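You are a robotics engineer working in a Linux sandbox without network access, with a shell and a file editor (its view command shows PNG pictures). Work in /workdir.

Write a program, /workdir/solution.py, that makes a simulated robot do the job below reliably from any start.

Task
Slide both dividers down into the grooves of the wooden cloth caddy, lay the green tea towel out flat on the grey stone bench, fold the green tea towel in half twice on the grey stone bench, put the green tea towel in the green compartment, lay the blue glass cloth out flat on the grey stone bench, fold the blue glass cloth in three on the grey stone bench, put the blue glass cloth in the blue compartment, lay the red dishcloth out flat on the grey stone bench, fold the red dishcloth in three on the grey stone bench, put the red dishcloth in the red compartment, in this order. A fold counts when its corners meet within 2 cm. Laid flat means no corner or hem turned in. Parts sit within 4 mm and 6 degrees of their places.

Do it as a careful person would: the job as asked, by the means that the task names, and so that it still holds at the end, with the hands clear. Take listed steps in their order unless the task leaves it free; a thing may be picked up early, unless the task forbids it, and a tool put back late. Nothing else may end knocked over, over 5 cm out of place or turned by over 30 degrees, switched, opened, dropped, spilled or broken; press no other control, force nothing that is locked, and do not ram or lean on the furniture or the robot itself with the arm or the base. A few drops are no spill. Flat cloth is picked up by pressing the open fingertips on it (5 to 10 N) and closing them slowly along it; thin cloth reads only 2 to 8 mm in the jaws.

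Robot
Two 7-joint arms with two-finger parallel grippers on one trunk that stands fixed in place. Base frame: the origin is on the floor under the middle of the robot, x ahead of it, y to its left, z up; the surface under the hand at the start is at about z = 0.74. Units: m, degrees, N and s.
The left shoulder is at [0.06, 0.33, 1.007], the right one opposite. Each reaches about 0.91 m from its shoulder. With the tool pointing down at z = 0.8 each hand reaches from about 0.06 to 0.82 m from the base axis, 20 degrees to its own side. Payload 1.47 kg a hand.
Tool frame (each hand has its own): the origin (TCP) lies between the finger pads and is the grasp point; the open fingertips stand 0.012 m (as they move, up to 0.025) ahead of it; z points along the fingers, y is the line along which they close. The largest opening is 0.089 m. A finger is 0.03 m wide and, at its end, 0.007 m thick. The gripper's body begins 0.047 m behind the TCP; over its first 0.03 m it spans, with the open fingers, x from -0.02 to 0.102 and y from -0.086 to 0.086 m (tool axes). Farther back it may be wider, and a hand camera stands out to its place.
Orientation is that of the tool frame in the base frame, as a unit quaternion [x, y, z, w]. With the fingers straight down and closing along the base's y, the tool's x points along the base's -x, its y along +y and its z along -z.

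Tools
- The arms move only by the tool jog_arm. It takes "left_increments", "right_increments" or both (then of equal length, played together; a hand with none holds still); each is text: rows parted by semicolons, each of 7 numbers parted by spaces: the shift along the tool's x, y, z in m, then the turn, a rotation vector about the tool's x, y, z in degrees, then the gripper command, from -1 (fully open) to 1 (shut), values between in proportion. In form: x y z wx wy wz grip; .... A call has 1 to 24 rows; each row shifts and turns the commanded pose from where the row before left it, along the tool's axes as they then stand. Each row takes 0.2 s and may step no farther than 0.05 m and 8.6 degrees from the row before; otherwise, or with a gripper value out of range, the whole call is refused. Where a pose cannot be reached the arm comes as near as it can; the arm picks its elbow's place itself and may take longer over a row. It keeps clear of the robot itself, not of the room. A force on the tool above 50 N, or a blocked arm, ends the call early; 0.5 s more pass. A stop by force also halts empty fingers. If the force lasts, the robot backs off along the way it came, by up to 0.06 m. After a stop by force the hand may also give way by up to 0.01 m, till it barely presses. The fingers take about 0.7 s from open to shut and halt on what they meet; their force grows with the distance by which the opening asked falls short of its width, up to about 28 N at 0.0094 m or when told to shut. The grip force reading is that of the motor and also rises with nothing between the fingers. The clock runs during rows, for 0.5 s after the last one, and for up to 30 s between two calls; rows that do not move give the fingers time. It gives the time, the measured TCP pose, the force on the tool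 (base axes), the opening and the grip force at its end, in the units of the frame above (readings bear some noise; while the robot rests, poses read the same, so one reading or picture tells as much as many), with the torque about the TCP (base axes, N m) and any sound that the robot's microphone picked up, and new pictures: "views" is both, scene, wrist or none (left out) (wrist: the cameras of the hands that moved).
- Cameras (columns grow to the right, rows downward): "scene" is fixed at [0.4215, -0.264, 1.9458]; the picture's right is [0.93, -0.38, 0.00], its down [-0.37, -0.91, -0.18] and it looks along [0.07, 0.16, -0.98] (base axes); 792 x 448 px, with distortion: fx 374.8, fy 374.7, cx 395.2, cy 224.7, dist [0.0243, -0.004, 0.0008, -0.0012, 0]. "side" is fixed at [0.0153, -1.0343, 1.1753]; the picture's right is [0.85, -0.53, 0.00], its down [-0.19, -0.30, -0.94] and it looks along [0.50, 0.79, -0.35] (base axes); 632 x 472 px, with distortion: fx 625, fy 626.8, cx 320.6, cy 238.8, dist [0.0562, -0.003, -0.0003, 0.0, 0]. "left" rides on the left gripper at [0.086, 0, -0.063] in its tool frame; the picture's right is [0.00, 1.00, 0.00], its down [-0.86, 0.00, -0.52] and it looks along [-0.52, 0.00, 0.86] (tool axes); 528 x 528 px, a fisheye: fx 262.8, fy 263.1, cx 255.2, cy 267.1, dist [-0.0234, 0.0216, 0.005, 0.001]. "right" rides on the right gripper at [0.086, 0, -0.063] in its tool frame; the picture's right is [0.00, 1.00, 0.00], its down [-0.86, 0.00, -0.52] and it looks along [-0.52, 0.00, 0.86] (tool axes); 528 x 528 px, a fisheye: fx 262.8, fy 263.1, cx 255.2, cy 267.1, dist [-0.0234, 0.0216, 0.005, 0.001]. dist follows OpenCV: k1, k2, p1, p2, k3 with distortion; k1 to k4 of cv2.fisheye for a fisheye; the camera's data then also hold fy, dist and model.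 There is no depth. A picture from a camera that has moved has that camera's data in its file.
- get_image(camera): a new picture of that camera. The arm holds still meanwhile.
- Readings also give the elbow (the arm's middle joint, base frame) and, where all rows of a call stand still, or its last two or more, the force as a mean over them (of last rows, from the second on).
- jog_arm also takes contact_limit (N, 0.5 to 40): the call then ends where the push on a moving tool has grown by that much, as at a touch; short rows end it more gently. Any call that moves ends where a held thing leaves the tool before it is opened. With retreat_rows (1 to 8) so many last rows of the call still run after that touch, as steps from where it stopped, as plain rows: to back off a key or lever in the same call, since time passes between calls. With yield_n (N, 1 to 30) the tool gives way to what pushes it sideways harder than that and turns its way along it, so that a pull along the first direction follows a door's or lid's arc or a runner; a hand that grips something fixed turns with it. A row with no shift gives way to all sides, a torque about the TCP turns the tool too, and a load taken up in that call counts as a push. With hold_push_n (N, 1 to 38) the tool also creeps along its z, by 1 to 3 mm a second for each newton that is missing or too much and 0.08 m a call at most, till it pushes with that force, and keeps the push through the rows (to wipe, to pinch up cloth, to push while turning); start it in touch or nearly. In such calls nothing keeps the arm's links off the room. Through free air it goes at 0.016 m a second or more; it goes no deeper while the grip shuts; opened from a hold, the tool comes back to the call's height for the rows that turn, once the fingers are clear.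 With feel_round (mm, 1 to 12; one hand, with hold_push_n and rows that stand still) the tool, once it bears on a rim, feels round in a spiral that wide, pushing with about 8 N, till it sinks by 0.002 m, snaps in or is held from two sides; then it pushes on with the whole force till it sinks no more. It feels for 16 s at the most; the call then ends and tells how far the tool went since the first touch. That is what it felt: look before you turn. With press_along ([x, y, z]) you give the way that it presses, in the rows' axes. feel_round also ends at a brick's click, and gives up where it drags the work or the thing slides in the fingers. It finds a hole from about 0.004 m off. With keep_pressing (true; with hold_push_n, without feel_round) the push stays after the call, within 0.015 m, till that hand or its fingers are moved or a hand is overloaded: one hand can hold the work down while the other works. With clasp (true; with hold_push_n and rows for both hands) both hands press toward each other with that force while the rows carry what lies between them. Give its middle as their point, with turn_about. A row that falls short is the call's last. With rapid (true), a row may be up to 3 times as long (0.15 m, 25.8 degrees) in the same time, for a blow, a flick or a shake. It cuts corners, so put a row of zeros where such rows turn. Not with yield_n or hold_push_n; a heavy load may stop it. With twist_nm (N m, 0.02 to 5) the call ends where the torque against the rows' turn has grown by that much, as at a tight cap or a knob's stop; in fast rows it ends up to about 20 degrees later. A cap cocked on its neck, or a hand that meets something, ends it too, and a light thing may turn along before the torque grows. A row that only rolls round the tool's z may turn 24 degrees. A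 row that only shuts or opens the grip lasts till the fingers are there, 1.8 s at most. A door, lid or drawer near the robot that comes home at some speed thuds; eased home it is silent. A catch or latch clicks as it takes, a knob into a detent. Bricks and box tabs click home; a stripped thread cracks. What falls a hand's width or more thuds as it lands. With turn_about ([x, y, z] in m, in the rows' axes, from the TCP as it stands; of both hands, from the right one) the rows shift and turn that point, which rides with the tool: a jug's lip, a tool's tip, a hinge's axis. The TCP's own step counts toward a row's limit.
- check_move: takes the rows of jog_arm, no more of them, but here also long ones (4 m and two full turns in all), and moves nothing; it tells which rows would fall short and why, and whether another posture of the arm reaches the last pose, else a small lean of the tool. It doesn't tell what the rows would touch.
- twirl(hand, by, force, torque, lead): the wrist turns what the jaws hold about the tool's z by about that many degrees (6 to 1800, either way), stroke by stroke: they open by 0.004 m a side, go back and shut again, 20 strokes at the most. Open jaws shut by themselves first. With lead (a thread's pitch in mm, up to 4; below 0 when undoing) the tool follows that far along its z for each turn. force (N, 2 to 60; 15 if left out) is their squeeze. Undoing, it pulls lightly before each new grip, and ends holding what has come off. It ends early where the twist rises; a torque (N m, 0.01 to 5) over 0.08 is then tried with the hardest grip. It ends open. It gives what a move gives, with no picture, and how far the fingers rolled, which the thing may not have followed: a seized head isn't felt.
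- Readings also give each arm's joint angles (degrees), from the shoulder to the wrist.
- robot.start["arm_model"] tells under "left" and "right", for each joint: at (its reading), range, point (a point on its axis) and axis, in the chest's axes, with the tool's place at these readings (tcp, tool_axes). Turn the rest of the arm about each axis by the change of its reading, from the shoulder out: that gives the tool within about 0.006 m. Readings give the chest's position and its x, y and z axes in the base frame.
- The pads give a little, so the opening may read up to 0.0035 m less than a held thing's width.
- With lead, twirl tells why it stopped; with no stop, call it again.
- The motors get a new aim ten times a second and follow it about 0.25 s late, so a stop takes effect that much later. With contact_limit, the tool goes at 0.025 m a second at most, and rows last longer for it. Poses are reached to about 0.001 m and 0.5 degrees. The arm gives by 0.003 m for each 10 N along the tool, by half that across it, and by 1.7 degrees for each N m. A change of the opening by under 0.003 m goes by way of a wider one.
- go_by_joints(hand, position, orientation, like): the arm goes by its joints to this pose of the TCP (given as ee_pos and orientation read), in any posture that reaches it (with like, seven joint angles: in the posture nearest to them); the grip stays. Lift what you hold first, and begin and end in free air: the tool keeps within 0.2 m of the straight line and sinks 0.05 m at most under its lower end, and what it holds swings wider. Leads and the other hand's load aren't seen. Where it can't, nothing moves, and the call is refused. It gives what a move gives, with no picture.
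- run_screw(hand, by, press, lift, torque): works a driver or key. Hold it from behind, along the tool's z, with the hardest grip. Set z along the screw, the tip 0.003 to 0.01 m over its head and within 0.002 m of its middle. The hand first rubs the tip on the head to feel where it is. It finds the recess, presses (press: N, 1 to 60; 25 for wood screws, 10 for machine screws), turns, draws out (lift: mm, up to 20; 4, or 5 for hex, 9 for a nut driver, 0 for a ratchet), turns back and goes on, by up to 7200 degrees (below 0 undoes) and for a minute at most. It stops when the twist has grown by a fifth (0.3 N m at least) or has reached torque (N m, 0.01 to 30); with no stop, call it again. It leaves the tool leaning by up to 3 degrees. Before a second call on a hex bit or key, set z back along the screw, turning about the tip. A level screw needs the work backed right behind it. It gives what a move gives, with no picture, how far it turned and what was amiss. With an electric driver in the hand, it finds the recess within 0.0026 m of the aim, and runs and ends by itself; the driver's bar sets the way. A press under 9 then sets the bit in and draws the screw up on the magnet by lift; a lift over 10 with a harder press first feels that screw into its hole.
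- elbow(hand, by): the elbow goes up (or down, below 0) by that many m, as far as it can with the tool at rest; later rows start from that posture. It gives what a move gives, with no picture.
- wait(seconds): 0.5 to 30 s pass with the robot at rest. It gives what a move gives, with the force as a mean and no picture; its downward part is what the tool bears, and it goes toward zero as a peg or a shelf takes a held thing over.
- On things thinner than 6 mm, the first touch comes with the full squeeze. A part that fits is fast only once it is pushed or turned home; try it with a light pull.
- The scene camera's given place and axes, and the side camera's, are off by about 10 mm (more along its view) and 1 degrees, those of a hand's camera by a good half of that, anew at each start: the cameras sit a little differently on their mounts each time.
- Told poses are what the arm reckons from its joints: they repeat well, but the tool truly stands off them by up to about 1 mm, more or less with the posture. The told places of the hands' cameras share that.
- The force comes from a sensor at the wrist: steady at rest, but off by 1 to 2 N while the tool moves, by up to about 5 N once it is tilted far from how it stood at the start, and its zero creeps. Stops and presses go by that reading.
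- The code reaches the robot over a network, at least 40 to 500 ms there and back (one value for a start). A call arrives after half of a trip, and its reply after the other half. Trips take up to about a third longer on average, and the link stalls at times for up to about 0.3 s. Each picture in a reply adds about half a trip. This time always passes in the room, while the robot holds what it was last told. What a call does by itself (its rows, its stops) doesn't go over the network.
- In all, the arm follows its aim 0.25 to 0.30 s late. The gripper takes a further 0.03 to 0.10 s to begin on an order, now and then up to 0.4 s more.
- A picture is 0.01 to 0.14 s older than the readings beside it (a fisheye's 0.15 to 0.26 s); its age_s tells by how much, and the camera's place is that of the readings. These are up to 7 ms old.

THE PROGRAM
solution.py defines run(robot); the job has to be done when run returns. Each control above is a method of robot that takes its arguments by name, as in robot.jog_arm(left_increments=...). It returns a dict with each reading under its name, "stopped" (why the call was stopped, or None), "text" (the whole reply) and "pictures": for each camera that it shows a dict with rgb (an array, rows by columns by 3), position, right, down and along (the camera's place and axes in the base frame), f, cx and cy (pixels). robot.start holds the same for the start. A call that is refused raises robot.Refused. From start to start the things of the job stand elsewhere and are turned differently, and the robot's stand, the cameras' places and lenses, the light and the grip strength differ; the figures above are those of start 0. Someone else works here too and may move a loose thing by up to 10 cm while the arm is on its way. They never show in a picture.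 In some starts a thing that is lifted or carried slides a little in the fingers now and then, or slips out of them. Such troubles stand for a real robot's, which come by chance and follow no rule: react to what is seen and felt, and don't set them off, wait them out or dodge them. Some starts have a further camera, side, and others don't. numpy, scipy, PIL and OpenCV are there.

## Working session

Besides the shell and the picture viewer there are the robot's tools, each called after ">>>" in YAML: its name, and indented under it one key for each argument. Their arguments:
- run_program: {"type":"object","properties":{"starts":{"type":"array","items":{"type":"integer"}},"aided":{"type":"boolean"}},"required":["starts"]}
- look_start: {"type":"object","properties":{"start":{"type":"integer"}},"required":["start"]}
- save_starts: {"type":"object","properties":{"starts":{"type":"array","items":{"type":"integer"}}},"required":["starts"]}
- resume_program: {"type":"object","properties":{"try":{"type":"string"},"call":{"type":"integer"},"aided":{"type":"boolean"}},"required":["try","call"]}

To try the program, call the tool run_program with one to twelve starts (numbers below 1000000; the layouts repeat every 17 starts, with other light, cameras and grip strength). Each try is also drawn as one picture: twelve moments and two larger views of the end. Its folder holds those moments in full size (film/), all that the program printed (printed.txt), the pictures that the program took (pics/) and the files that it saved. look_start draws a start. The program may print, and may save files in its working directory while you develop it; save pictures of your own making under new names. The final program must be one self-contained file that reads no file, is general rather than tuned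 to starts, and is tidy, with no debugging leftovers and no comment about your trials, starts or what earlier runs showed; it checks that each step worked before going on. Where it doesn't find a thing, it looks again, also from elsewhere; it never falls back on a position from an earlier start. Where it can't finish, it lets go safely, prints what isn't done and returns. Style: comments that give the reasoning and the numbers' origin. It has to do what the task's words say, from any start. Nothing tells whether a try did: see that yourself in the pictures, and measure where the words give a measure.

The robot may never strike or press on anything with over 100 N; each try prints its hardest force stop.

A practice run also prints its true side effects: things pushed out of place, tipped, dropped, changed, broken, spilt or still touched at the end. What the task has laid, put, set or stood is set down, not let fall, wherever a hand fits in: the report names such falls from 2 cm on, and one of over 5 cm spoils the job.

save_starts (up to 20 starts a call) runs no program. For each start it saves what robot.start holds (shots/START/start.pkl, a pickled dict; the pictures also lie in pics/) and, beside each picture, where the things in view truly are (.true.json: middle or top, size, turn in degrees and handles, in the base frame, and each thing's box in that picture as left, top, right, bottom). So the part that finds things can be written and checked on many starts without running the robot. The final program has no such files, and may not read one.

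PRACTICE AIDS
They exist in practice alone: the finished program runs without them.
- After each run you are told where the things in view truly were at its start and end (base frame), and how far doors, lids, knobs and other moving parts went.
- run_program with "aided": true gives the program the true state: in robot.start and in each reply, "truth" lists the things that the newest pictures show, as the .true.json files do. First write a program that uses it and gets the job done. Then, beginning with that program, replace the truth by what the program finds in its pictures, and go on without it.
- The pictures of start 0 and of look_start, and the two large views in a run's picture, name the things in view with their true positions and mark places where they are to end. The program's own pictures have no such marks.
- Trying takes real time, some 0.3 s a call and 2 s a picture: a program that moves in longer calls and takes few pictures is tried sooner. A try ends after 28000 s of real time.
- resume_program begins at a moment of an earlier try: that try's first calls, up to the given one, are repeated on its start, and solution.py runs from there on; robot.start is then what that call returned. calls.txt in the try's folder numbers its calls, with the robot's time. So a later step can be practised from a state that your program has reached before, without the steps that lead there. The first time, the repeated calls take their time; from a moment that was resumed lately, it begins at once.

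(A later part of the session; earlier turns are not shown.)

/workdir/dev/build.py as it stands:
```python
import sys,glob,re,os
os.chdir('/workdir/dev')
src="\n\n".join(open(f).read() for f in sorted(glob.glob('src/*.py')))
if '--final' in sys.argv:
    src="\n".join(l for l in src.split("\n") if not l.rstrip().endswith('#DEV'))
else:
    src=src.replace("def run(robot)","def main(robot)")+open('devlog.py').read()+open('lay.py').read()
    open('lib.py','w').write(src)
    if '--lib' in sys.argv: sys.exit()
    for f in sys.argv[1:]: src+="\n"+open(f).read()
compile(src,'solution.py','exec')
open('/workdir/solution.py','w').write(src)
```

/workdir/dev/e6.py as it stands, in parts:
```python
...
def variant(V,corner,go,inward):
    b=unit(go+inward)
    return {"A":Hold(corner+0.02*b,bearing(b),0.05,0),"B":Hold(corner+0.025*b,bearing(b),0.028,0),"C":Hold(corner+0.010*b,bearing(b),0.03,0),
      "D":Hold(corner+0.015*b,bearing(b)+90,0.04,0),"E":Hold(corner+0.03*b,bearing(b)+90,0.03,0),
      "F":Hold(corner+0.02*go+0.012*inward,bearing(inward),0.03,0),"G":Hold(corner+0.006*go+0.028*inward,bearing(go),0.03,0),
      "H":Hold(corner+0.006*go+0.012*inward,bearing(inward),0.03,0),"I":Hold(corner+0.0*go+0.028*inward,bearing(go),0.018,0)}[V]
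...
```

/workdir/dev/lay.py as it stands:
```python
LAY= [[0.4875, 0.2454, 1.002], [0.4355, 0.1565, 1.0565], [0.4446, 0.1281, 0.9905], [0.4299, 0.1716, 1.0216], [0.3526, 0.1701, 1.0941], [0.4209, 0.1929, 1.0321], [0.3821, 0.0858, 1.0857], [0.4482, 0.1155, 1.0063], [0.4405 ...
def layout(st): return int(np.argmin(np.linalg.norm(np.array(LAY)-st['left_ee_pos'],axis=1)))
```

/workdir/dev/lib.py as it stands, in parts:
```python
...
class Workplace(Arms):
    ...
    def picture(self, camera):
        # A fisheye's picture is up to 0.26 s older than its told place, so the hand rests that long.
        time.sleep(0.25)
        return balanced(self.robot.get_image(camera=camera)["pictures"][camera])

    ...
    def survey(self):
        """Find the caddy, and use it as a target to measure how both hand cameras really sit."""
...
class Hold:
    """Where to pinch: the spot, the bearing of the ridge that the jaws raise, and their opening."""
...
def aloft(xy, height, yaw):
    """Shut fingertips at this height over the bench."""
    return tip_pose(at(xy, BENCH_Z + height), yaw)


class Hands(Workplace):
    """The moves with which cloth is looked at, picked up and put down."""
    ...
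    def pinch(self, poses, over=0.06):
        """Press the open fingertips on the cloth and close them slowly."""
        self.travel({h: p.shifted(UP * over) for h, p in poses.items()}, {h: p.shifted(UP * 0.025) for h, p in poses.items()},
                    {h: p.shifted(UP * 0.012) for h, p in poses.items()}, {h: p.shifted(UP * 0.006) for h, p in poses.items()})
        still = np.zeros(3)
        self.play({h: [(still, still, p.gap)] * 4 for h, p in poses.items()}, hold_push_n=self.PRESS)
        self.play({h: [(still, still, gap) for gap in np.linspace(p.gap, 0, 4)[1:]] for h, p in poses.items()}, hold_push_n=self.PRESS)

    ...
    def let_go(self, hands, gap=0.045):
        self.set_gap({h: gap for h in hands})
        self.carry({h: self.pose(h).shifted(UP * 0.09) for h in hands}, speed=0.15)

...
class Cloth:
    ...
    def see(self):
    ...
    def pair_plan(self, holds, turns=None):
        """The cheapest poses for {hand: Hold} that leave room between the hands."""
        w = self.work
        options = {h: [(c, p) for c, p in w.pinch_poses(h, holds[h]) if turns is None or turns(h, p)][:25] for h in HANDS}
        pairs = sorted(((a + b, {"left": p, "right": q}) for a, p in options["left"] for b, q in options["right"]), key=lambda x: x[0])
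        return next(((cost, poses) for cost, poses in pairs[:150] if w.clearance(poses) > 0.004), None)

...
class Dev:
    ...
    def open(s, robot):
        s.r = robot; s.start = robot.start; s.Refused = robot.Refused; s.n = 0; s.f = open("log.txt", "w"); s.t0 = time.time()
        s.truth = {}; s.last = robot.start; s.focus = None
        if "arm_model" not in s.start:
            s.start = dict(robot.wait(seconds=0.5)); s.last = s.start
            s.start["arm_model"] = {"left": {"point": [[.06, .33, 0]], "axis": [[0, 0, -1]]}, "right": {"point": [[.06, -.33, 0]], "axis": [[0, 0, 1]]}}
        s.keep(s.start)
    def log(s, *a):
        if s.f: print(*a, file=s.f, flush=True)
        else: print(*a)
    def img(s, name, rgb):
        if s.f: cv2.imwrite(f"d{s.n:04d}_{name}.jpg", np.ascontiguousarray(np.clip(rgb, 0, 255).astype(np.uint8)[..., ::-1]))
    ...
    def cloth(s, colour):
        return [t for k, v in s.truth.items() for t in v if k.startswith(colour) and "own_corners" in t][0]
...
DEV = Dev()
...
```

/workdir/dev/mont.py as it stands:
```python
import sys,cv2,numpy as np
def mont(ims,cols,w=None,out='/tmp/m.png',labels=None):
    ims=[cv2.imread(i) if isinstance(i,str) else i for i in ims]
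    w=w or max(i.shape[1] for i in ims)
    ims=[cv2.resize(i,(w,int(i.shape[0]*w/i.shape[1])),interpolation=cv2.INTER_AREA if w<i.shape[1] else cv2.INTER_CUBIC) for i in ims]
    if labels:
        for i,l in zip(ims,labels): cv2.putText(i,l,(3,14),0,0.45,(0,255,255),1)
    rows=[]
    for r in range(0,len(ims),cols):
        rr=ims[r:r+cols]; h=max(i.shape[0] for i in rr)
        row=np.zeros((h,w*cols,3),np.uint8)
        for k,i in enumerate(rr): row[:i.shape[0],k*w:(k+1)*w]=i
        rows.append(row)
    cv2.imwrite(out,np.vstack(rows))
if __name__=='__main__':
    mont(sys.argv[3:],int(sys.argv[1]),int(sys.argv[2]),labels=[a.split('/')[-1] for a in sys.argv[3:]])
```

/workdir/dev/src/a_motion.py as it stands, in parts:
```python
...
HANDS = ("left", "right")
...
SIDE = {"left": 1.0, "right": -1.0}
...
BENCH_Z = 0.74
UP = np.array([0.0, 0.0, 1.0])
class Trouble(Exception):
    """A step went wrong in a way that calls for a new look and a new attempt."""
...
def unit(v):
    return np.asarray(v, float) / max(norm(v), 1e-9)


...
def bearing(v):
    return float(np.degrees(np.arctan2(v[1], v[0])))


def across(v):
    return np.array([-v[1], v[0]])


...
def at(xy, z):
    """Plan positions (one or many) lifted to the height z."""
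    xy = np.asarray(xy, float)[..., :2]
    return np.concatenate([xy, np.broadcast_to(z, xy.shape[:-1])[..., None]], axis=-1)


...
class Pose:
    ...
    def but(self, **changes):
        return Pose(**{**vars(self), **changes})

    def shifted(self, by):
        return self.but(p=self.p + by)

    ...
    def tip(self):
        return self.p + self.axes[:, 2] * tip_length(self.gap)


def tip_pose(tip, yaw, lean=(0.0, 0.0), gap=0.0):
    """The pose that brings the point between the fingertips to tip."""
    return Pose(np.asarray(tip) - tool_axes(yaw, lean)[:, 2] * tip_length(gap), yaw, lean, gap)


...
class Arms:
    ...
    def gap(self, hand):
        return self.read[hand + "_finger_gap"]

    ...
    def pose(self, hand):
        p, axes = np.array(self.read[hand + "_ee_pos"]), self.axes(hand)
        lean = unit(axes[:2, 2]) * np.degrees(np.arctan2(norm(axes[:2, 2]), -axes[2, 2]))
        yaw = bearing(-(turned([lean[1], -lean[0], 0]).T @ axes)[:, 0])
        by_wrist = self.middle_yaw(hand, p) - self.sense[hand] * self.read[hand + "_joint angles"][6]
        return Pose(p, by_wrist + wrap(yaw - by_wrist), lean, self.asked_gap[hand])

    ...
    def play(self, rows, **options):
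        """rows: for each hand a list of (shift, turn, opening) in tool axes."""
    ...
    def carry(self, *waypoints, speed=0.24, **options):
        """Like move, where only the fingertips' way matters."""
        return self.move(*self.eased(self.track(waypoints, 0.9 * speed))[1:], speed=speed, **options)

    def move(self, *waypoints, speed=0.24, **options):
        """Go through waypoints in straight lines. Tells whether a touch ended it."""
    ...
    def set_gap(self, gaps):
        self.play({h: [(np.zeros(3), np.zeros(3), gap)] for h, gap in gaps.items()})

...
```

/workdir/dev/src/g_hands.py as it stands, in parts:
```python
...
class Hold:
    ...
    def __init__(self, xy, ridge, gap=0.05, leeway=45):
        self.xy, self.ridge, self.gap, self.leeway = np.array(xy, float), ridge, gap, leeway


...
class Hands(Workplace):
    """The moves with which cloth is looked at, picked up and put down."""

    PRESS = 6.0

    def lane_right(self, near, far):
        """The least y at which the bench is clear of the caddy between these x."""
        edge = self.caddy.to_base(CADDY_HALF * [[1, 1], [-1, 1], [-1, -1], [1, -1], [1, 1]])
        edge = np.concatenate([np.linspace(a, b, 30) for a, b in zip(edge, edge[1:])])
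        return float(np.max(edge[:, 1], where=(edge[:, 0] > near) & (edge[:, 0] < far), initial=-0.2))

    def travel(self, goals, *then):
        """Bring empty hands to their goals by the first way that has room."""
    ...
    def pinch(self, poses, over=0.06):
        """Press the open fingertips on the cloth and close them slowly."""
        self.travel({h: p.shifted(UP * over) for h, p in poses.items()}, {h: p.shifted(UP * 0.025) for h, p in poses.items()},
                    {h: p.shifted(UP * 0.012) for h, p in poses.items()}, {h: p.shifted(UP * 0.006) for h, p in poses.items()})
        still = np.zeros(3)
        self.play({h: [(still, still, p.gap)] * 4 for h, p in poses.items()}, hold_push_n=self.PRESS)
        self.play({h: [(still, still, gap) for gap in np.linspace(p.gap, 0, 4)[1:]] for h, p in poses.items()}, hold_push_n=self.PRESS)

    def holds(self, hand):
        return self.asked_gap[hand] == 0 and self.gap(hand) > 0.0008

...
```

View /tmp/m.png

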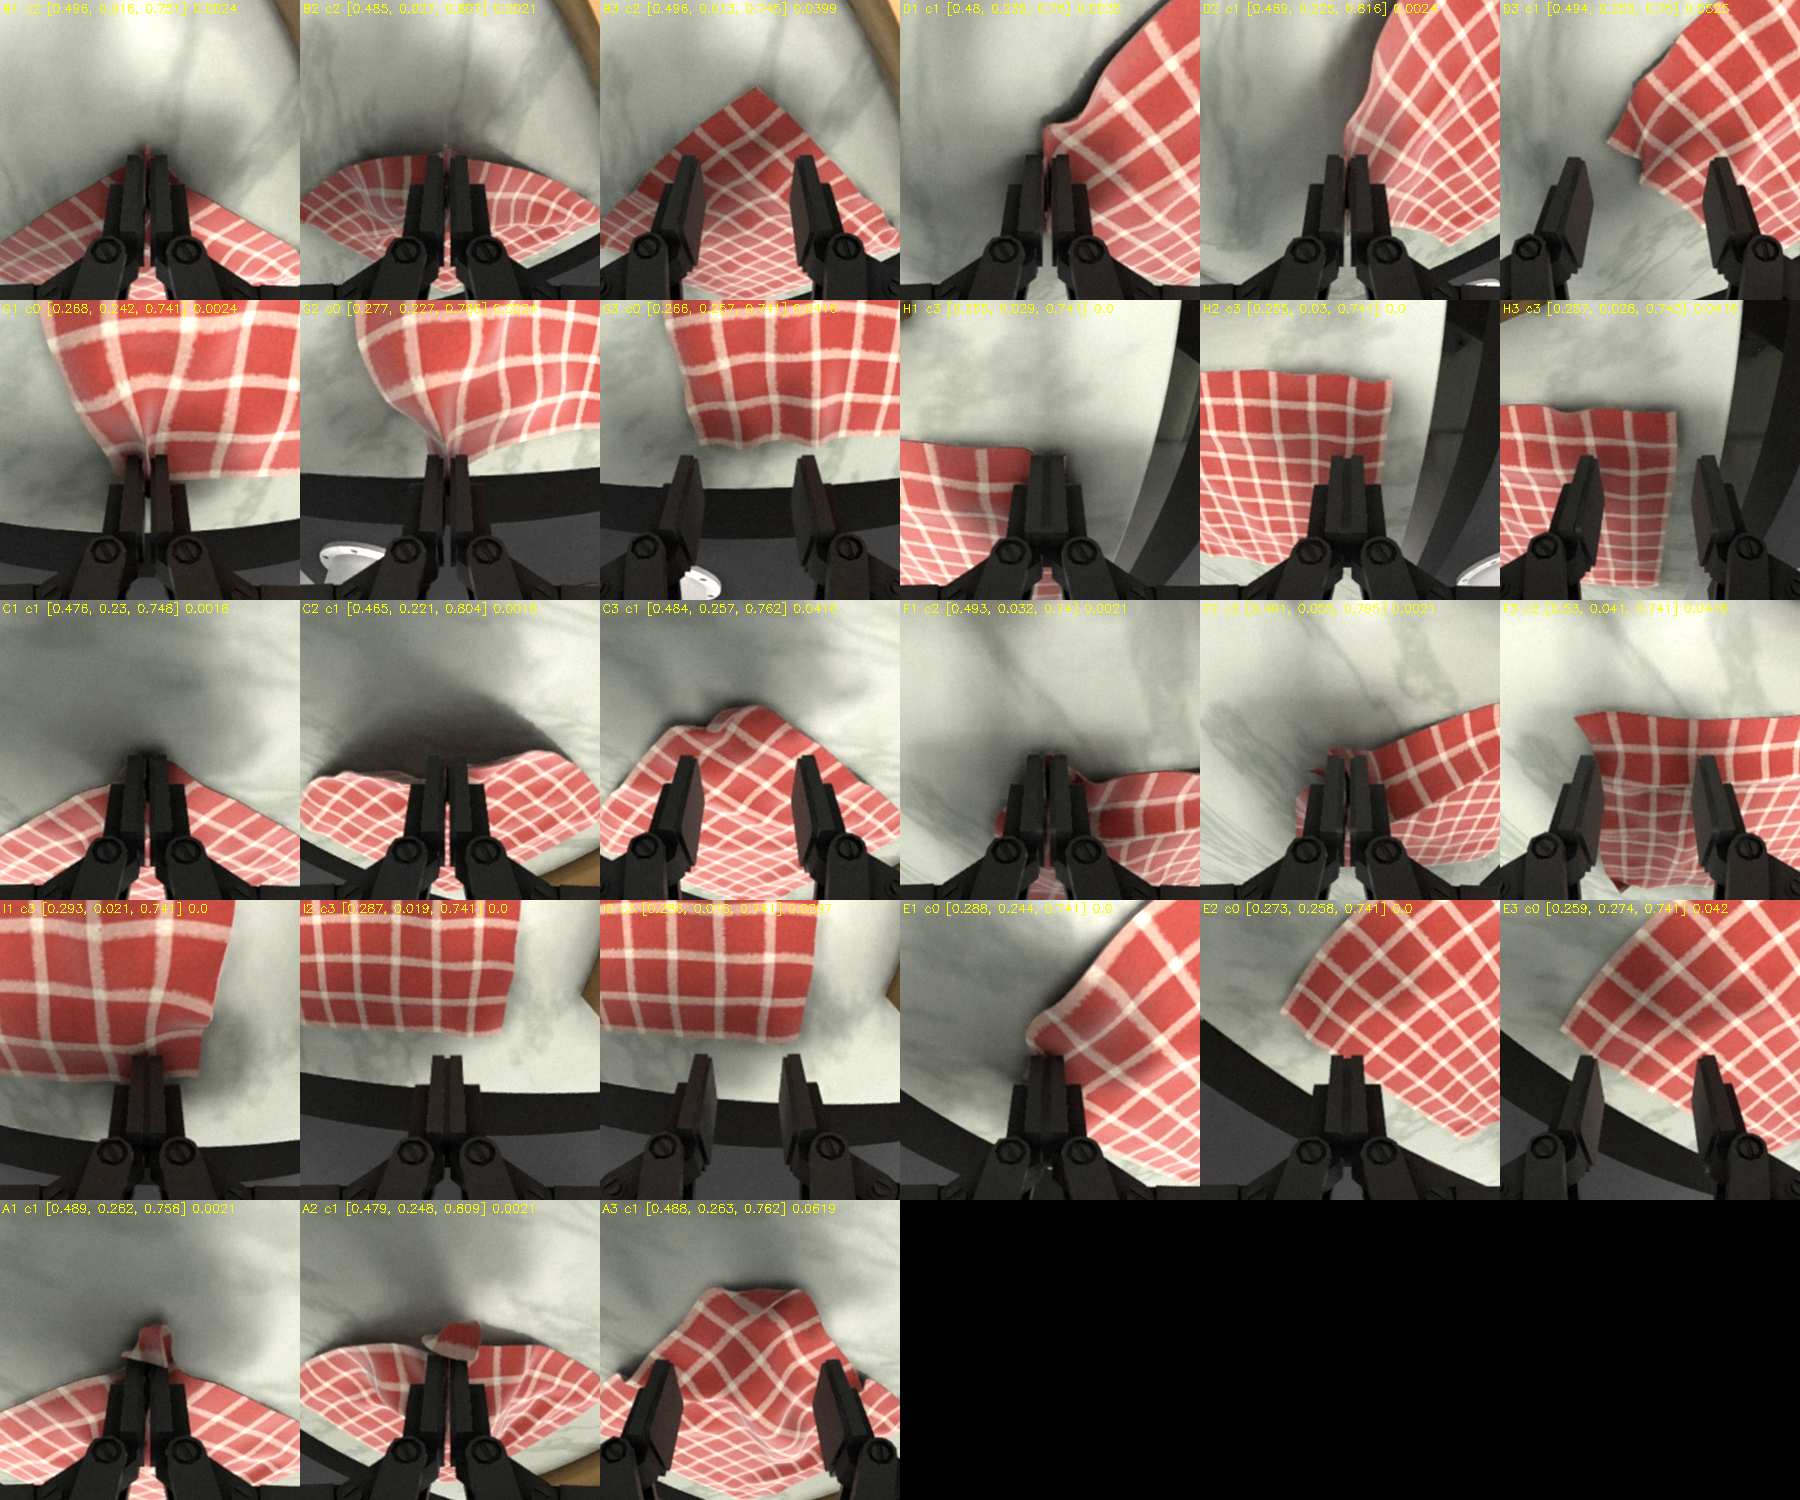

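```bash
cd /workdir/dev
cat > e7.py <<'E'
def draw(o,name=""):
    im=np.ascontiguousarray(np.clip(o.rgb*1.2,0,255).astype(np.uint8)); P=lambda p:tuple(int(v) for v in ((np.array(p)[:2]-o.grid.low)/o.grid.cell)[::-1])
    for c in DEV.cloth(o.colour)["own_corners"]: cv2.circle(im,P(c),3,(0,255,255),1)
    DEV.img(o.colour+name,im)
def truth(c): return np.array(DEV.cloth(c.colour)["own_corners"])
def corners(c):
    C=truth(c)[:,:2]
    order=sorted(range(4),key=lambda i:bearing(C[i]-C.mean(axis=0))); return order,C[order]
def variant(V,corner,go,inward):
    b=unit(go+inward)
    return {"B":Hold(corner+0.025*b,bearing(b),0.028,0),"b":Hold(corner+0.018*b,bearing(b),0.026,0),
      "F":Hold(corner+0.02*go+0.0*inward,bearing(inward),0.03,0),"G":Hold(corner-0.002*go+0.026*inward,bearing(go),0.03,0),
      "g":Hold(corner+0.007*go+0.026*inward,bearing(go),0.03,0)}[V]
still=np.zeros(3)
def iron_open(w,hands,gap):
    w.play({h:[(still,still,0)]*3 for h in hands},hold_push_n=4.0)
    w.play({h:[(still,still,g) for g in np.linspace(0,gap,3)[1:]] for h in hands},hold_push_n=4.0)
    w.carry({h:w.pose(h).shifted(UP*0.07) for h in hands},speed=0.15)
def plan(c,V,R,L,go):
    return c.pair_plan({"right":variant(V,R,go,unit(L-R)),"left":variant(V,L,go,unit(R-L))})[1]
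def relay(w,c,R,L):
    go=-across(unit(L-R)); poses=plan(c,"B",R,L,go); w.pinch(poses); turn=-bearing(go); span=0.24-0.036-0.006; y=0.13
    both=lambda x,z:{h:aloft([x,y+SIDE[h]*span/2],z,poses[h].yaw+turn) for h in HANDS}
    n=0.225; x1=0.33; x0=x1+n+0.13
    w.carry(both((R[0]+x0)/2,0.2),both(x0,n+0.04),speed=0.18); w.picture("scene")
    w.carry(both(x0-0.03,n-0.005),both(x0-0.12,n-0.05),both(x1+0.04,0.02),both(x1,0.004),speed=0.15)
    iron_open(w,HANDS,0.042); c.place=np.array([0.45,y])
def main(robot):
    w=Hands(robot); w.survey(); DEV.focus="red"; c=Cloth(w,"red"); c.place=np.array([0.42,0.1])
    c.see(); order,(NR,FR,FL,NL)=corners(c); relay(w,c,NR,NL)
    for V,lean,yaw in (("G",0,0),("G",30,0),("B",0,0),("B",0,80),("b",30,0),("F",30,0),("g",30,0)):
        draw(c.see(),"_flat"); order,(NR,FR,FL,NL)=corners(c); go=unit(NR-FR+NL-FL)
        DEV.log("VAR",V,lean,yaw,"open",DEV.cloth("red")["lies_open"])
        try:
            poses=plan(c,V,FR,FL,go); w.pinch(poses); now={h:w.pose(h) for h in HANDS}; way=[]; D=0.16-(0.03 if V!="G" else 0.0)
            for a in np.linspace(0,np.pi,9)[1:]:
                f=(1-np.cos(a))/2
                way.append({h:tip_pose(at(p.tip[:2]+f*D*go,BENCH_Z+0.004+f*(0.008+lean/5000)+0.05*np.sin(a)),p.yaw+f*yaw*SIDE[h],p.lean*(1-f)-go*lean*f) for h,p in now.items()})
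            w.carry(*way,speed=0.1); w.picture("left"); w.let_go(HANDS,0.03)
        except Trouble as t: DEV.log("TROUBLE",t); w.let_go(HANDS)
        draw(c.see(),f"_{V}{lean}_{yaw}"); C=truth(c)[order]; ax=np.array([go,across(go)])
        DEV.log("RESULT",[np.r_[ax@(C[i,:2]-q),C[i,2]-.741].dot(1000).round().astype(int).tolist() for i,q in ((1,FR+0.16*go),(2,FL+0.16*go),(0,NR),(3,NL))])
        relay(w,c,C[0,:2],C[3,:2])
    draw(c.see(),"_flat")
E
python3 build.py e7.py; python3 fake.py 10 38; tail -3 /tmp/fk/log.txt | cut -c1-200
```

```text
Traceback (most recent call last):
  File "/workdir/dev/fake.py", line 38, in <module>
    runpy.run_path('/workdir/solution.py')['run'](Fake(*sys.argv[1:3]))
                                                  ~~~~^^^^^^^^^^^^^^^^
  File "/workdir/dev/fake.py", line 11, in __init__
    s.first={c:v[0] for c,v in s.q.items()}; s.n=0
               ~^^^
IndexError: list index out of range
tail: cannot open '/tmp/fk/log.txt' for reading: No such file or directory
```

```bash
cd /workdir/dev; cp ../runs/009_start38/p0000_scene.pkl ../runs/010_start38/; python3 fake.py 10 38; grep -E "^(VAR|RESULT|TROUBLE|NO ROOM)" /tmp/fk/log.txt | cut -c1-200
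```

```text
ck (most recent call last):
  File "/workdir/solution.py", line 1155, in run
    try: main(DEV)
         ~~~~^^^^^
  File "/workdir/solution.py", line 1192, in main
    draw(c.see(),"_flat"); order,(NR,FR,FL,NL)=corners(c); go=unit(NR-FR+NL-FL)
         ~~~~~^^
  File "/workdir/solution.py", line 1041, in see
    raise Trouble("the cloth was not found")
<run_path>.Trouble: the cloth was not found
```

>>> resume_program:
  try: "009_start38"
  call: 97
  aided: true

```text
start 38: the program ran to its end; ended at 299 s after 34 calls; force stops 0; side effects: none; picture: runs/011_start38/film.png
truly, at the start (base frame, m): wooden cloth caddy middle [0.514, -0.204, 0.765], turned -96.0 degrees; caddy divider middle [0.445, -0.486, 0.766], turned -17.0 degrees; caddy divider middle [0.433, -0.528, 0.766], turned -17.0 degrees; green tea towel middle [0.715, 0.341, 0.763], its own corners [[0.653, 0.382, 0.741], [0.676, 0.249, 0.741], [0.753, 0.361, 0.803], [0.711, 0.457, 0.742]], 23% lying open; grey stone bench top [0.512, -0.35, 0.74], turned -90.0 degrees; green compartment top [0.632, -0.216, 0.745], turned -96.0 degrees; blue glass cloth middle [0.307, 0.288, 0.757], its own corners [[0.381, 0.331, 0.741], [0.399, 0.271, 0.756], [0.244, 0.196, 0.741], [0.3, 0.298, 0.792]], 30% lying open; blue compartment top [0.485, -0.201, 0.745], turned -96.0 degrees; red dishcloth middle [0.468, 0.406, 0.755], its own corners [[0.479, 0.438, 0.741], [0.536, 0.312, 0.747], [0.415, 0.351, 0.753], [0.451, 0.535, 0.741]], 37% lying open; red compartment top [0.367, -0.189, 0.745], turned -96.0 degrees
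truly, at the end (base frame, m): wooden cloth caddy middle [0.514, -0.204, 0.765], turned -96.0 degrees; caddy divider middle [0.445, -0.486, 0.766], turned -17.0 degrees; caddy divider middle [0.433, -0.528, 0.766], turned -17.0 degrees; green tea towel middle [0.45, -1.02, 0.759], its own corners [[0.4, -0.924, 0.741], [0.396, -1.021, 0.756], [0.396, -0.989, 0.745], [0.408, -1.0, 0.741]], 20% lying open; grey stone bench top [0.512, -0.35, 0.74], turned -90.0 degrees; green compartment top [0.632, -0.216, 0.745], turned -96.0 degrees; blue glass cloth middle [0.387, -0.778, 0.758], its own corners [[0.418, -0.783, 0.741], [0.459, -0.817, 0.747], [0.426, -0.849, 0.747], [0.366, -0.728, 0.741]], 25% lying open; blue compartment top [0.485, -0.201, 0.745], turned -96.0 degrees; red dishcloth middle [0.474, 0.201, 0.749], its own corners [[0.299, 0.23, 0.745], [0.512, 0.315, 0.754], [0.593, 0.114, 0.741], [0.52, 0.244, 0.741]], 52% lying open; red compartment top [0.367, -0.189, 0.745], turned -96.0 degrees; pink tray middle [0.439, -0.507, 0.749], turned -107.0 degrees
poses=plan(c,V,FR,FL,go); w.pinch(poses); now={h:w.pose(h) for h in HANDS}; way=[]; D=0.16-(0.03 if V!="G" else 0.0)
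  File "solution.py", line 1180, in plan
    return c.pair_plan({"right":variant(V,R,go,unit(L-R)),"left":variant(V,L,go,unit(R-L))})[1]
           ~~~~~~~~~~~~~~~~~~~~~~~~~~~~~~~~~~~~~~~~~~~~~~~~~~~~~~~~~~~~~~~~~~~~~~~~~~~~~~~~~^^^
TypeError: 'NoneType' object is not subscriptable
```

```bash
cd /workdir/dev; grep -E "^(VAR|RESULT|TROUBLE|NO ROOM)|STOP" ../runs/011_start38/log.txt | cut -c1-200; python3 mont.py 6 300 ../runs/011_start38/d*.jpg
```

```text
VAR G 0 0 open 0.52
```

View /tmp/m.png

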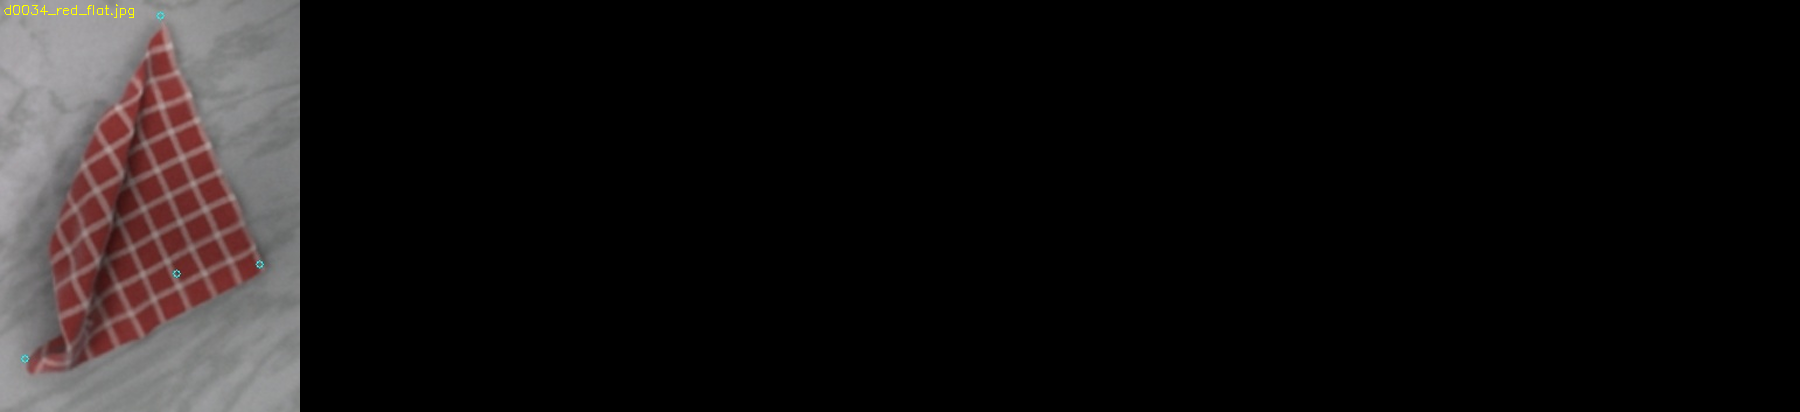

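```bash
cd /workdir/dev; awk '/^#2[2-9] |^#3[0-1] /{p=1} /^#32 /{p=0} p' ../runs/011_start38/log.txt | cut -c1-170; grep -A1 "hold_push_n': 6" ../runs/010_start38/log.txt | grep "^      l" | cut -c1-100
```

```text
#22 jog_arm {'left_increments': 9, 'right_increments': 9} real 2/39 sim 267.6
      l [0.4205, 0.068, 1.0496] F [0.5, 0.0, -0.6] T [0.01, 0.07, 0.0] gap 0.0889 0.1 elb [0.07 0.31 1.3 ] [ 11  -7  23 110   3  76 124]
      r [0.42, -0.3188, 0.9801] F [-0.2, 0.1, -0.1] T [0.0, -0.03, 0.0] gap 0.0497 0.1 elb [ 0.   -0.31  1.3 ] [ -8 -22   9 136   3  66   9]
#23 get_image {'camera': 'left'} real 1/41 sim 267.6
      TRUE [[0.246, 0.241, 0.746], [0.481, 0.256, 0.753], [0.495, 0.018, 0.741], [0.262, 0.012, 0.741]] open 0.93 top 0.753 {'centre': [0.373, 0.134, 0.743]}
#24 jog_arm {'left_increments': 23, 'right_increments': 23} real 5/45 sim 273.3
      l [0.2652, 0.2241, 0.7702] F [0.1, 0.0, -0.5] T [0.0, 0.01, -0.01] gap 0.0276 0.1 elb [0.01 0.36 1.3 ] [ 29 -20  -3 177  -2  24 -13]
      r [0.2788, 0.0316, 0.7712] F [0.3, -0.3, 0.1] T [0.05, 0.04, 0.0] gap 0.0283 0.1 elb [ 0.16 -0.26  1.28] [ 24  15  34 139 -17  30  23]
#25 jog_arm {'left_increments': 4, 'right_increments': 4, 'hold_push_n': 6.0} real 3/49 sim 274.7
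      l [0.2666, 0.2228, 0.7666] F [0.2, 1.5, 7.1] T [0.0, 0.04, 0.01] gap 0.028 0.4 elb [0.02 0.36 1.3 ] [ 29 -19  -3 177  -2  22 -12]
      r [0.2796, 0.0325, 0.7663] F [-0.9, -2.1, 9.0] T [0.02, 0.04, 0.0] gap 0.0283 0.4 elb [ 0.16 -0.25  1.28] [ 24  16  33 138 -19  29  24]
#26 jog_arm {'left_increments': 3, 'right_increments': 3, 'hold_push_n': 6.0} real 8/56 sim 278.1
      l [0.2666, 0.2231, 0.7664] F [0.1, -1.1, 3.9] T [-0.12, 0.01, -0.02] gap 0.0024 28.3 elb [0.02 0.35 1.3 ] [ 29 -19  -3 177  -2  22 -12]
      r [0.2799, 0.0329, 0.7658] F [0.2, -0.9, 5.6] T [0.02, 0.04, -0.01] gap 0.0 23.0 elb [ 0.16 -0.25  1.28] [ 24  16  33 138 -18  28  24]
#27 jog_arm {'left_increments': 17, 'right_increments': 17} real 11/68 sim 283.1
      l [0.6841, 0.2298, 1.026] F [0.5, 0.0, -0.8] T [-0.01, 0.09, 0.01] gap 0.0024 27.5 elb [0.26 0.28 1.22] [ 16  35 -12  60   7  86 -39]
      r [0.678, 0.0296, 1.0267] F [-0.2, -0.4, 0.2] T [0.06, -0.03, 0.01] gap 0.0 22.7 elb [ 0.27 -0.24  1.2 ] [ 16  40  25  58 -18  68  -7]
#28 get_image {'camera': 'scene'} real 2/69 sim 283.1
      TRUE [[0.666, 0.248, 1.011], [0.655, 0.253, 0.82], [0.72, 0.127, 0.741], [0.711, 0.224, 0.817]] open 0.17 top 1.011 {'centre': [0.703, 0.206, 0.872]}
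#29 jog_arm {'left_increments': 19, 'right_increments': 19} real 12/82 sim 288.9
      l [0.3292, 0.2276, 0.7712] F [0.4, 0.3, 0.4] T [-0.06, 0.01, 0.02] gap 0.0024 27.9 elb [0.07 0.33 1.3 ] [ 26  -8  -5 164  -1  25 -23]
      r [0.3307, 0.0306, 0.7684] F [0.1, -0.3, 0.0] T [0.04, 0.0, 0.0] gap 0.0 22.3 elb [ 0.18 -0.25  1.27] [ 22  20  30 132 -19  32  22]
#30 jog_arm {'left_increments': 3, 'right_increments': 3, 'hold_push_n': 4.0} real 2/84 sim 290.1
      l [0.3292, 0.2275, 0.769] F [0.3, 0.3, 2.6] T [-0.02, 0.05, 0.02] gap 0.0024 27.6 elb [0.08 0.33 1.3 ] [ 26  -7  -5 164  -1  24 -23]
      r [0.331, 0.0302, 0.7642] F [0.2, -1.0, 1.1] T [0.01, 0.03, 0.01] gap 0.0 22.9 elb [ 0.18 -0.25  1.27] [ 22  20  30 132 -20  31  22]
#31 jog_arm {'left_increments': 2, 'right_increments': 2, 'hold_push_n': 4.0} real 3/87 sim 291.7
      l [0.3288, 0.2276, 0.7669] F [0.0, -0.4, 2.6] T [0.03, 0.0, -0.01] gap 0.0423 0.0 elb [0.08 0.33 1.3 ] [ 26  -7  -5 164  -2  24 -23]
      r [0.331, 0.0312, 0.7639] F [0.3, -1.2, 2.4] T [0.07, 0.06, 0.02] gap 0.042 0.1 elb [ 0.19 -0.25  1.26] [ 22  20  30 132 -20  31  22]
      l [0.4769, 0.0345, 0.7667] F [-1.0, 0.7, 7.1] T [0.09, 0.12, 0.01] gap 0.0283 1.1 elb [0.23 0.
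      l [0.4773, 0.0345, 0.7664] F [0.4, -0.1, 5.8] T [-0.01, 0.08, 0.01] gap 0.0024 27.2 elb [0.23 
      l [0.4796, 0.236, 0.7653] F [-1.1, 0.6, 7.3] T [-0.13, 0.23, -0.04] gap 0.0403 0.6 elb [0.19 0
      l [0.4798, 0.2352, 0.7661] F [-0.3, 0.6, 5.5] T [-0.06, 0.13, -0.01] gap 0.0035 3.1 elb [0.19 
      l [0.2755, 0.2287, 0.7666] F [-0.8, 0.8, 5.8] T [-0.08, 0.03, 0.0] gap 0.0304 0.3 elb [0.01 0.
      l [0.2757, 0.2288, 0.7666] F [0.1, -0.2, 3.9] T [0.0, 0.08, 0.0] gap 0.0024 18.8 elb [0.01 0.3
      l [0.2738, 0.0424, 0.7661] F [0.9, 1.0, 5.8] T [-0.02, -0.01, 0.0] gap 0.0304 0.2 elb [0.12 0.
      l [0.2735, 0.0423, 0.7661] F [1.1, 1.0, 5.7] T [-0.02, 0.06, 0.01] gap 0.0 1.0 elb [0.12 0.28 
      l [0.4835, 0.2379, 0.7666] F [-0.3, 0.9, 5.7] T [-0.06, 0.08, 0.0] gap 0.0304 0.1 elb [0.18 0.
      l [0.4843, 0.2376, 0.7667] F [0.3, 0.8, 5.7] T [-0.02, 0.03, 0.0] gap 0.0018 11.4 elb [0.18 0.
      l [0.4856, 0.0461, 0.7668] F [-0.6, 0.5, 6.5] T [0.01, 0.08, 0.01] gap 0.0297 0.1 elb [0.22 0.
      l [0.486, 0.0458, 0.7666] F [0.2, -0.2, 5.0] T [0.03, 0.11, -0.01] gap 0.0021 26.4 elb [0.22 0
      l [0.2898, 0.0429, 0.767] F [-0.5, 0.8, 6.7] T [0.03, 0.06, 0.01] gap 0.0178 0.0 elb [0.12 0.2
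      l [0.2899, 0.0438, 0.766] F [1.2, 0.6, 5.0] T [-0.05, 0.08, 0.0] gap 0.0 16.0 elb [0.12 0.27 1
      l [0.2956, 0.236, 0.7664] F [-0.3, -0.3, 6.5] T [0.06, 0.2, 0.03] gap 0.0301 0.5 elb [0.04 0.3
      l [0.296, 0.2356, 0.766] F [0.7, 1.8, 7.1] T [-0.02, 0.11, 0.0] gap 0.0 0.3 elb [0.04 0.33 1.3
      l [0.4684, 0.2494, 0.7645] F [-0.2, 0.7, 6.2] T [0.05, 0.17, 0.01] gap 0.05 1.2 elb [0.17 0.29
      l [0.4687, 0.2494, 0.7664] F [-0.3, 1.2, 7.2] T [-0.04, 0.11, 0.01] gap 0.0021 24.4 elb [0.17 
```

```bash
cd /workdir/dev; python3 - <<'E'
p='src/g_hands.py'; s=open(p).read()
a=s.index("        still = np.zeros(3)\n        self.play({h: [(still, still, p.gap)] * 4"); b=s.index("    def holds(")
s=s[:a]+'''        todo = dict(poses)
        for _ in range(4):
            self.press({h: [p.gap] * 4 for h, p in todo.items()}, self.PRESS)
            self.press({h: np.linspace(p.gap, 0, 5)[1:] for h, p in todo.items()}, self.PRESS)
            self.gathered.update({h: p.gap for h, p in todo.items()})
            DEV.log("PINCH", {h: (round(p.gap, 3), self.gap(h)) for h, p in todo.items()})  #DEV
            todo = {h: tip_pose(p.tip, p.yaw, p.lean, p.gap + 0.008) for h, p in todo.items() if not self.holds(h)}
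            if not todo:
                return
            self.move({h: p.shifted(UP * 0.012).but(gap=0) for h, p in todo.items()}, speed=0.04)
            self.set_gap({h: p.gap for h, p in todo.items()})
            self.move({h: p.shifted(UP * 0.006) for h, p in todo.items()})
        raise Trouble("the fingers did not catch the cloth")

    def press(self, gaps, newtons):
        """Bear on the bench while the fingers go through these openings."""
        self.play({h: [(np.zeros(3), np.zeros(3), gap) for gap in gaps[h]] for h in gaps}, hold_push_n=newtons)

'''+s[b:]
s=s.replace("    PRESS = 6.0\n","    PRESS = 8.0\n\n    def __init__(self, robot):\n        super().__init__(robot)\n        self.gathered = {}  # how much cloth each hand's last pinch drew together\n")
open(p,'w').write(s)
p='e7.py'; s=open(p).read()
s=s.replace("np.linspace(0,gap,3)","np.linspace(0,w.gathered[h]+0.012,3)").replace("[(still,still,0)]*3","[(still,still,0)]*4").replace("bearing(b),0.028","bearing(b),0.032").replace("bearing(b),0.026","bearing(b),0.03").replace("bearing(go),0.03,","bearing(go),0.032,")
open(p,'w').write(s)
E
python3 build.py e7.py;  python3 fake.py 10 38 | tail -3
```

```text
    raise Trouble("the cloth was not found")
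<run_path>.Trouble: the cloth was not found
```

>>> resume_program:
  try: "009_start38"
  call: 97
  aided: true

```text
start 38: the program ran to its end; ended at 301 s after 34 calls; force stops 0; side effects: linen red is still touched; picture: runs/012_start38/film.png
truly, at the start (base frame, m): wooden cloth caddy middle [0.514, -0.204, 0.765], turned -96.0 degrees; caddy divider middle [0.445, -0.486, 0.766], turned -17.0 degrees; caddy divider middle [0.433, -0.528, 0.766], turned -17.0 degrees; green tea towel middle [0.715, 0.341, 0.763], its own corners [[0.653, 0.382, 0.741], [0.676, 0.249, 0.741], [0.753, 0.361, 0.803], [0.711, 0.457, 0.742]], 23% lying open; grey stone bench top [0.512, -0.35, 0.74], turned -90.0 degrees; green compartment top [0.632, -0.216, 0.745], turned -96.0 degrees; blue glass cloth middle [0.307, 0.288, 0.757], its own corners [[0.381, 0.331, 0.741], [0.399, 0.271, 0.756], [0.244, 0.196, 0.741], [0.3, 0.298, 0.792]], 30% lying open; blue compartment top [0.485, -0.201, 0.745], turned -96.0 degrees; red dishcloth middle [0.468, 0.406, 0.755], its own corners [[0.479, 0.438, 0.741], [0.536, 0.312, 0.747], [0.415, 0.351, 0.753], [0.451, 0.535, 0.741]], 37% lying open; red compartment top [0.367, -0.189, 0.745], turned -96.0 degrees
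truly, at the end (base frame, m): wooden cloth caddy middle [0.514, -0.204, 0.765], turned -96.0 degrees; caddy divider middle [0.445, -0.486, 0.766], turned -17.0 degrees; caddy divider middle [0.433, -0.528, 0.766], turned -17.0 degrees; green tea towel middle [0.45, -1.02, 0.759], its own corners [[0.4, -0.924, 0.741], [0.396, -1.021, 0.756], [0.396, -0.989, 0.745], [0.408, -1.0, 0.741]], 20% lying open; grey stone bench top [0.512, -0.35, 0.74], turned -90.0 degrees; green compartment top [0.632, -0.216, 0.745], turned -96.0 degrees; blue glass cloth middle [0.387, -0.778, 0.758], its own corners [[0.418, -0.783, 0.741], [0.459, -0.817, 0.747], [0.426, -0.849, 0.747], [0.366, -0.728, 0.741]], 25% lying open; blue compartment top [0.485, -0.201, 0.745], turned -96.0 degrees; red dishcloth middle [0.431, 0.129, 0.744], its own corners [[0.313, 0.247, 0.754], [0.544, 0.239, 0.754], [0.536, -0.002, 0.741], [0.364, 0.04, 0.741]], 81% lying open; red compartment top [0.367, -0.189, 0.745], turned -96.0 degrees
3, in carry
    return self.move(*self.eased(self.track(waypoints, 0.9 * speed))[1:], speed=speed, **options)
           ~~~~~~~~~^^^^^^^^^^^^^^^^^^^^^^^^^^^^^^^^^^^^^^^^^^^^^^^^^^^^^^^^^^^^^^^^^^^^^^^^^^^^^
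  File "solution.py", line 269, in move
    raise Trouble(stopped)
<run_path>.Trouble: stopped in row 19 (right hand): the held thing left the tool; the commanded pose is now the measured one
```

```bash
cd /workdir/dev; grep -E "^(VAR|RESULT|TROUBLE|NO ROOM|PINCH)|STOP" ../runs/012_start38/log.txt | cut -c1-200; python3 mont.py 6 300 ../runs/012_start38/d*.jpg
```

```text
PINCH {'left': (0.032, 0.0024), 'right': (0.032, 0.0)}
PINCH {'right': (0.04, 0.0021)}
#34 jog_arm {'left_increments': 19, 'right_increments': 19} real 10/108 sim 301.1 STOP stopped in row 19 (right hand): the held thing left the tool; the commanded pose is now the measured one[ WARN:0@0.006] global loadsave.cpp:275 findDecoder imread_('../runs/012_start38/d*.jpg'): can't open/read file: check file path/integrity
Traceback (most recent call last):
  File "/workdir/dev/mont.py", line 16, in <module>
    mont(sys.argv[3:],int(sys.argv[1]),int(sys.argv[2]),labels=[a.split('/')[-1] for a in sys.argv[3:]])
    ~~~~^^^^^^^^^^^^^^^^^^^^^^^^^^^^^^^^^^^^^^^^^^^^^^^^^^^^^^^^^^^^^^^^^^^^^^^^^^^^^^^^^^^^^^^^^^^^^^^^
  File "/workdir/dev/mont.py", line 5, in mont
    ims=[cv2.resize(i,(w,int(i.shape[0]*w/i.shape[1])),interpolation=cv2.INTER_AREA if w<i.shape[1] else cv2.INTER_CUBIC) for i in ims]
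                             ^^^^^^^
AttributeError: 'NoneType' object has no attribute 'shape'
```

View /tmp/m.png

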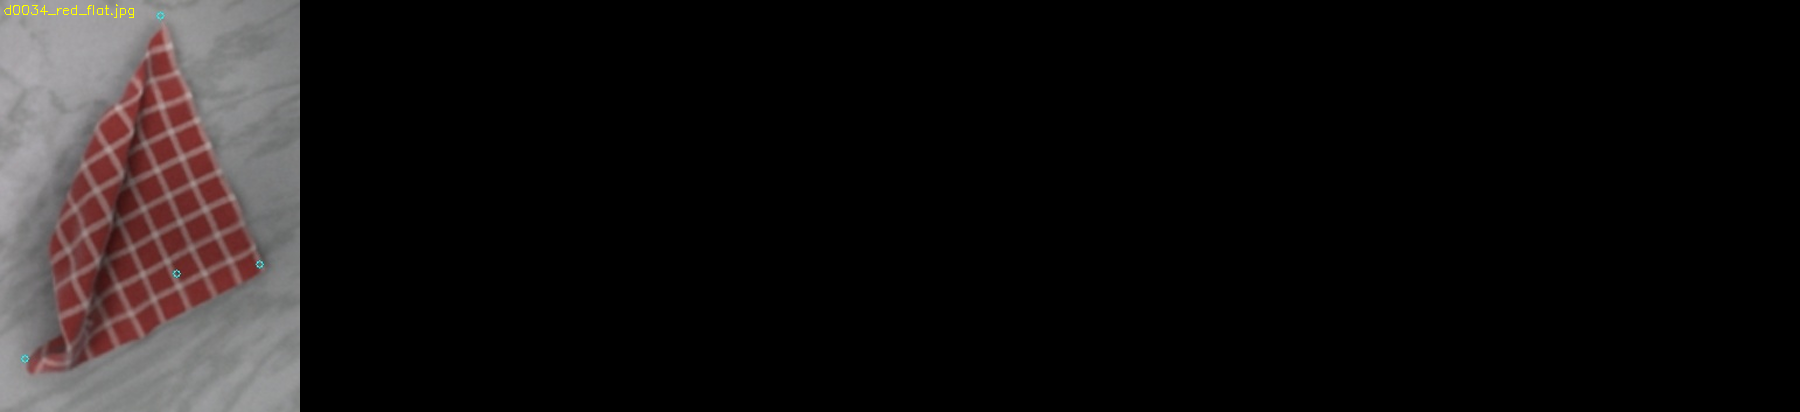

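```bash
cd /workdir/dev; awk '/^#2[5-6] |^#3[0-4] /{p=1} /^#27 /{p=0} /^Trace/{p=0} p' ../runs/012_start38/log.txt | cut -c1-150
```

```text
#25 jog_arm {'left_increments': 4, 'right_increments': 4, 'hold_push_n': 8.0} real 3/46 sim 272.9
      l [0.2668, 0.2233, 0.7664] F [-0.1, 0.5, 6.4] T [0.06, -0.04, 0.01] gap 0.0318 0.3 elb [0.02 0.36 1.3 ] [ 30 -19  -3 177  -2  22 -13]
      r [0.28, 0.0306, 0.7664] F [0.3, 0.0, 6.1] T [0.1, 0.04, -0.01] gap 0.0318 0.1 elb [ 0.16 -0.25  1.28] [ 24  16  33 138 -19  29  23]
#26 jog_arm {'left_increments': 4, 'right_increments': 4, 'hold_push_n': 8.0} real 16/62 sim 279.9
      l [0.2671, 0.223, 0.7663] F [-1.3, -0.5, 8.6] T [-0.08, 0.05, -0.01] gap 0.0024 21.3 elb [0.02 0.35 1.3 ] [ 29 -19  -3 177  -2  22 -12]
      r [0.2796, 0.0311, 0.766] F [-0.8, 0.3, 7.8] T [0.1, -0.02, 0.0] gap 0.0 14.4 elb [ 0.16 -0.25  1.28] [ 24  16  33 138 -19  29  24]
PINCH {'left': (0.032, 0.0024), 'right': (0.032, 0.0)}
#30 jog_arm {'right_increments': 4, 'hold_push_n': 8.0} real 3/72 sim 284.4
      r [0.2792, 0.0324, 0.7655] F [-1.0, -1.9, 9.6] T [0.02, 0.0, 0.0] gap 0.0403 1.1 elb [ 0.16 -0.25  1.28] [ 24  16  33 138 -18  29  23]
#31 jog_arm {'right_increments': 4, 'hold_push_n': 8.0} real 15/87 sim 291.4
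      r [0.2789, 0.0334, 0.7662] F [-0.6, 0.5, 7.9] T [0.06, 0.02, 0.0] gap 0.0021 3.8 elb [ 0.16 -0.25  1.28] [ 24  16  33 138 -19  29  24]
PINCH {'right': (0.04, 0.0021)}
#32 jog_arm {'left_increments': 17, 'right_increments': 17} real 9/96 sim 295.7
      l [0.6841, 0.2287, 1.0237] F [0.5, 0.2, -0.9] T [-0.02, 0.07, 0.01] gap 0.0024 21.6 elb [0.27 0.28 1.22] [ 16  35 -12  59   7  87 -39]
      r [0.6795, 0.026, 1.0229] F [-0.3, -0.4, -0.2] T [0.07, -0.05, 0.01] gap 0.001 1.6 elb [ 0.27 -0.25  1.2 ] [ 16  40  25  59 -18  68  -7]
#33 get_image {'camera': 'scene'} real 1/97 sim 295.7
      TRUE [[0.666, 0.246, 1.01], [0.726, 0.238, 0.811], [0.717, 0.003, 0.817], [0.685, 0.042, 0.958]] open 0.16 top 1.012 {'centre': [0.703, 0.128, 0
#34 jog_arm {'left_increments': 19, 'right_increments': 19} real 10/108 sim 301.1 STOP stopped in row 19 (right hand): the held thing left the tool; t
      l [0.3315, 0.2293, 0.7686] F [0.5, 0.4, -0.4] T [-0.06, 0.06, 0.03] gap 0.0024 21.6 elb [0.08 0.33 1.3 ] [ 25  -7  -5 164  -2  24 -23]
      r [0.33, 0.0316, 0.7694] F [0.1, -0.3, -0.2] T [0.05, 0.01, 0.0] gap 0.0007 0.1 elb [ 0.18 -0.25  1.27] [ 22  20  30 133 -19  31  22]
```

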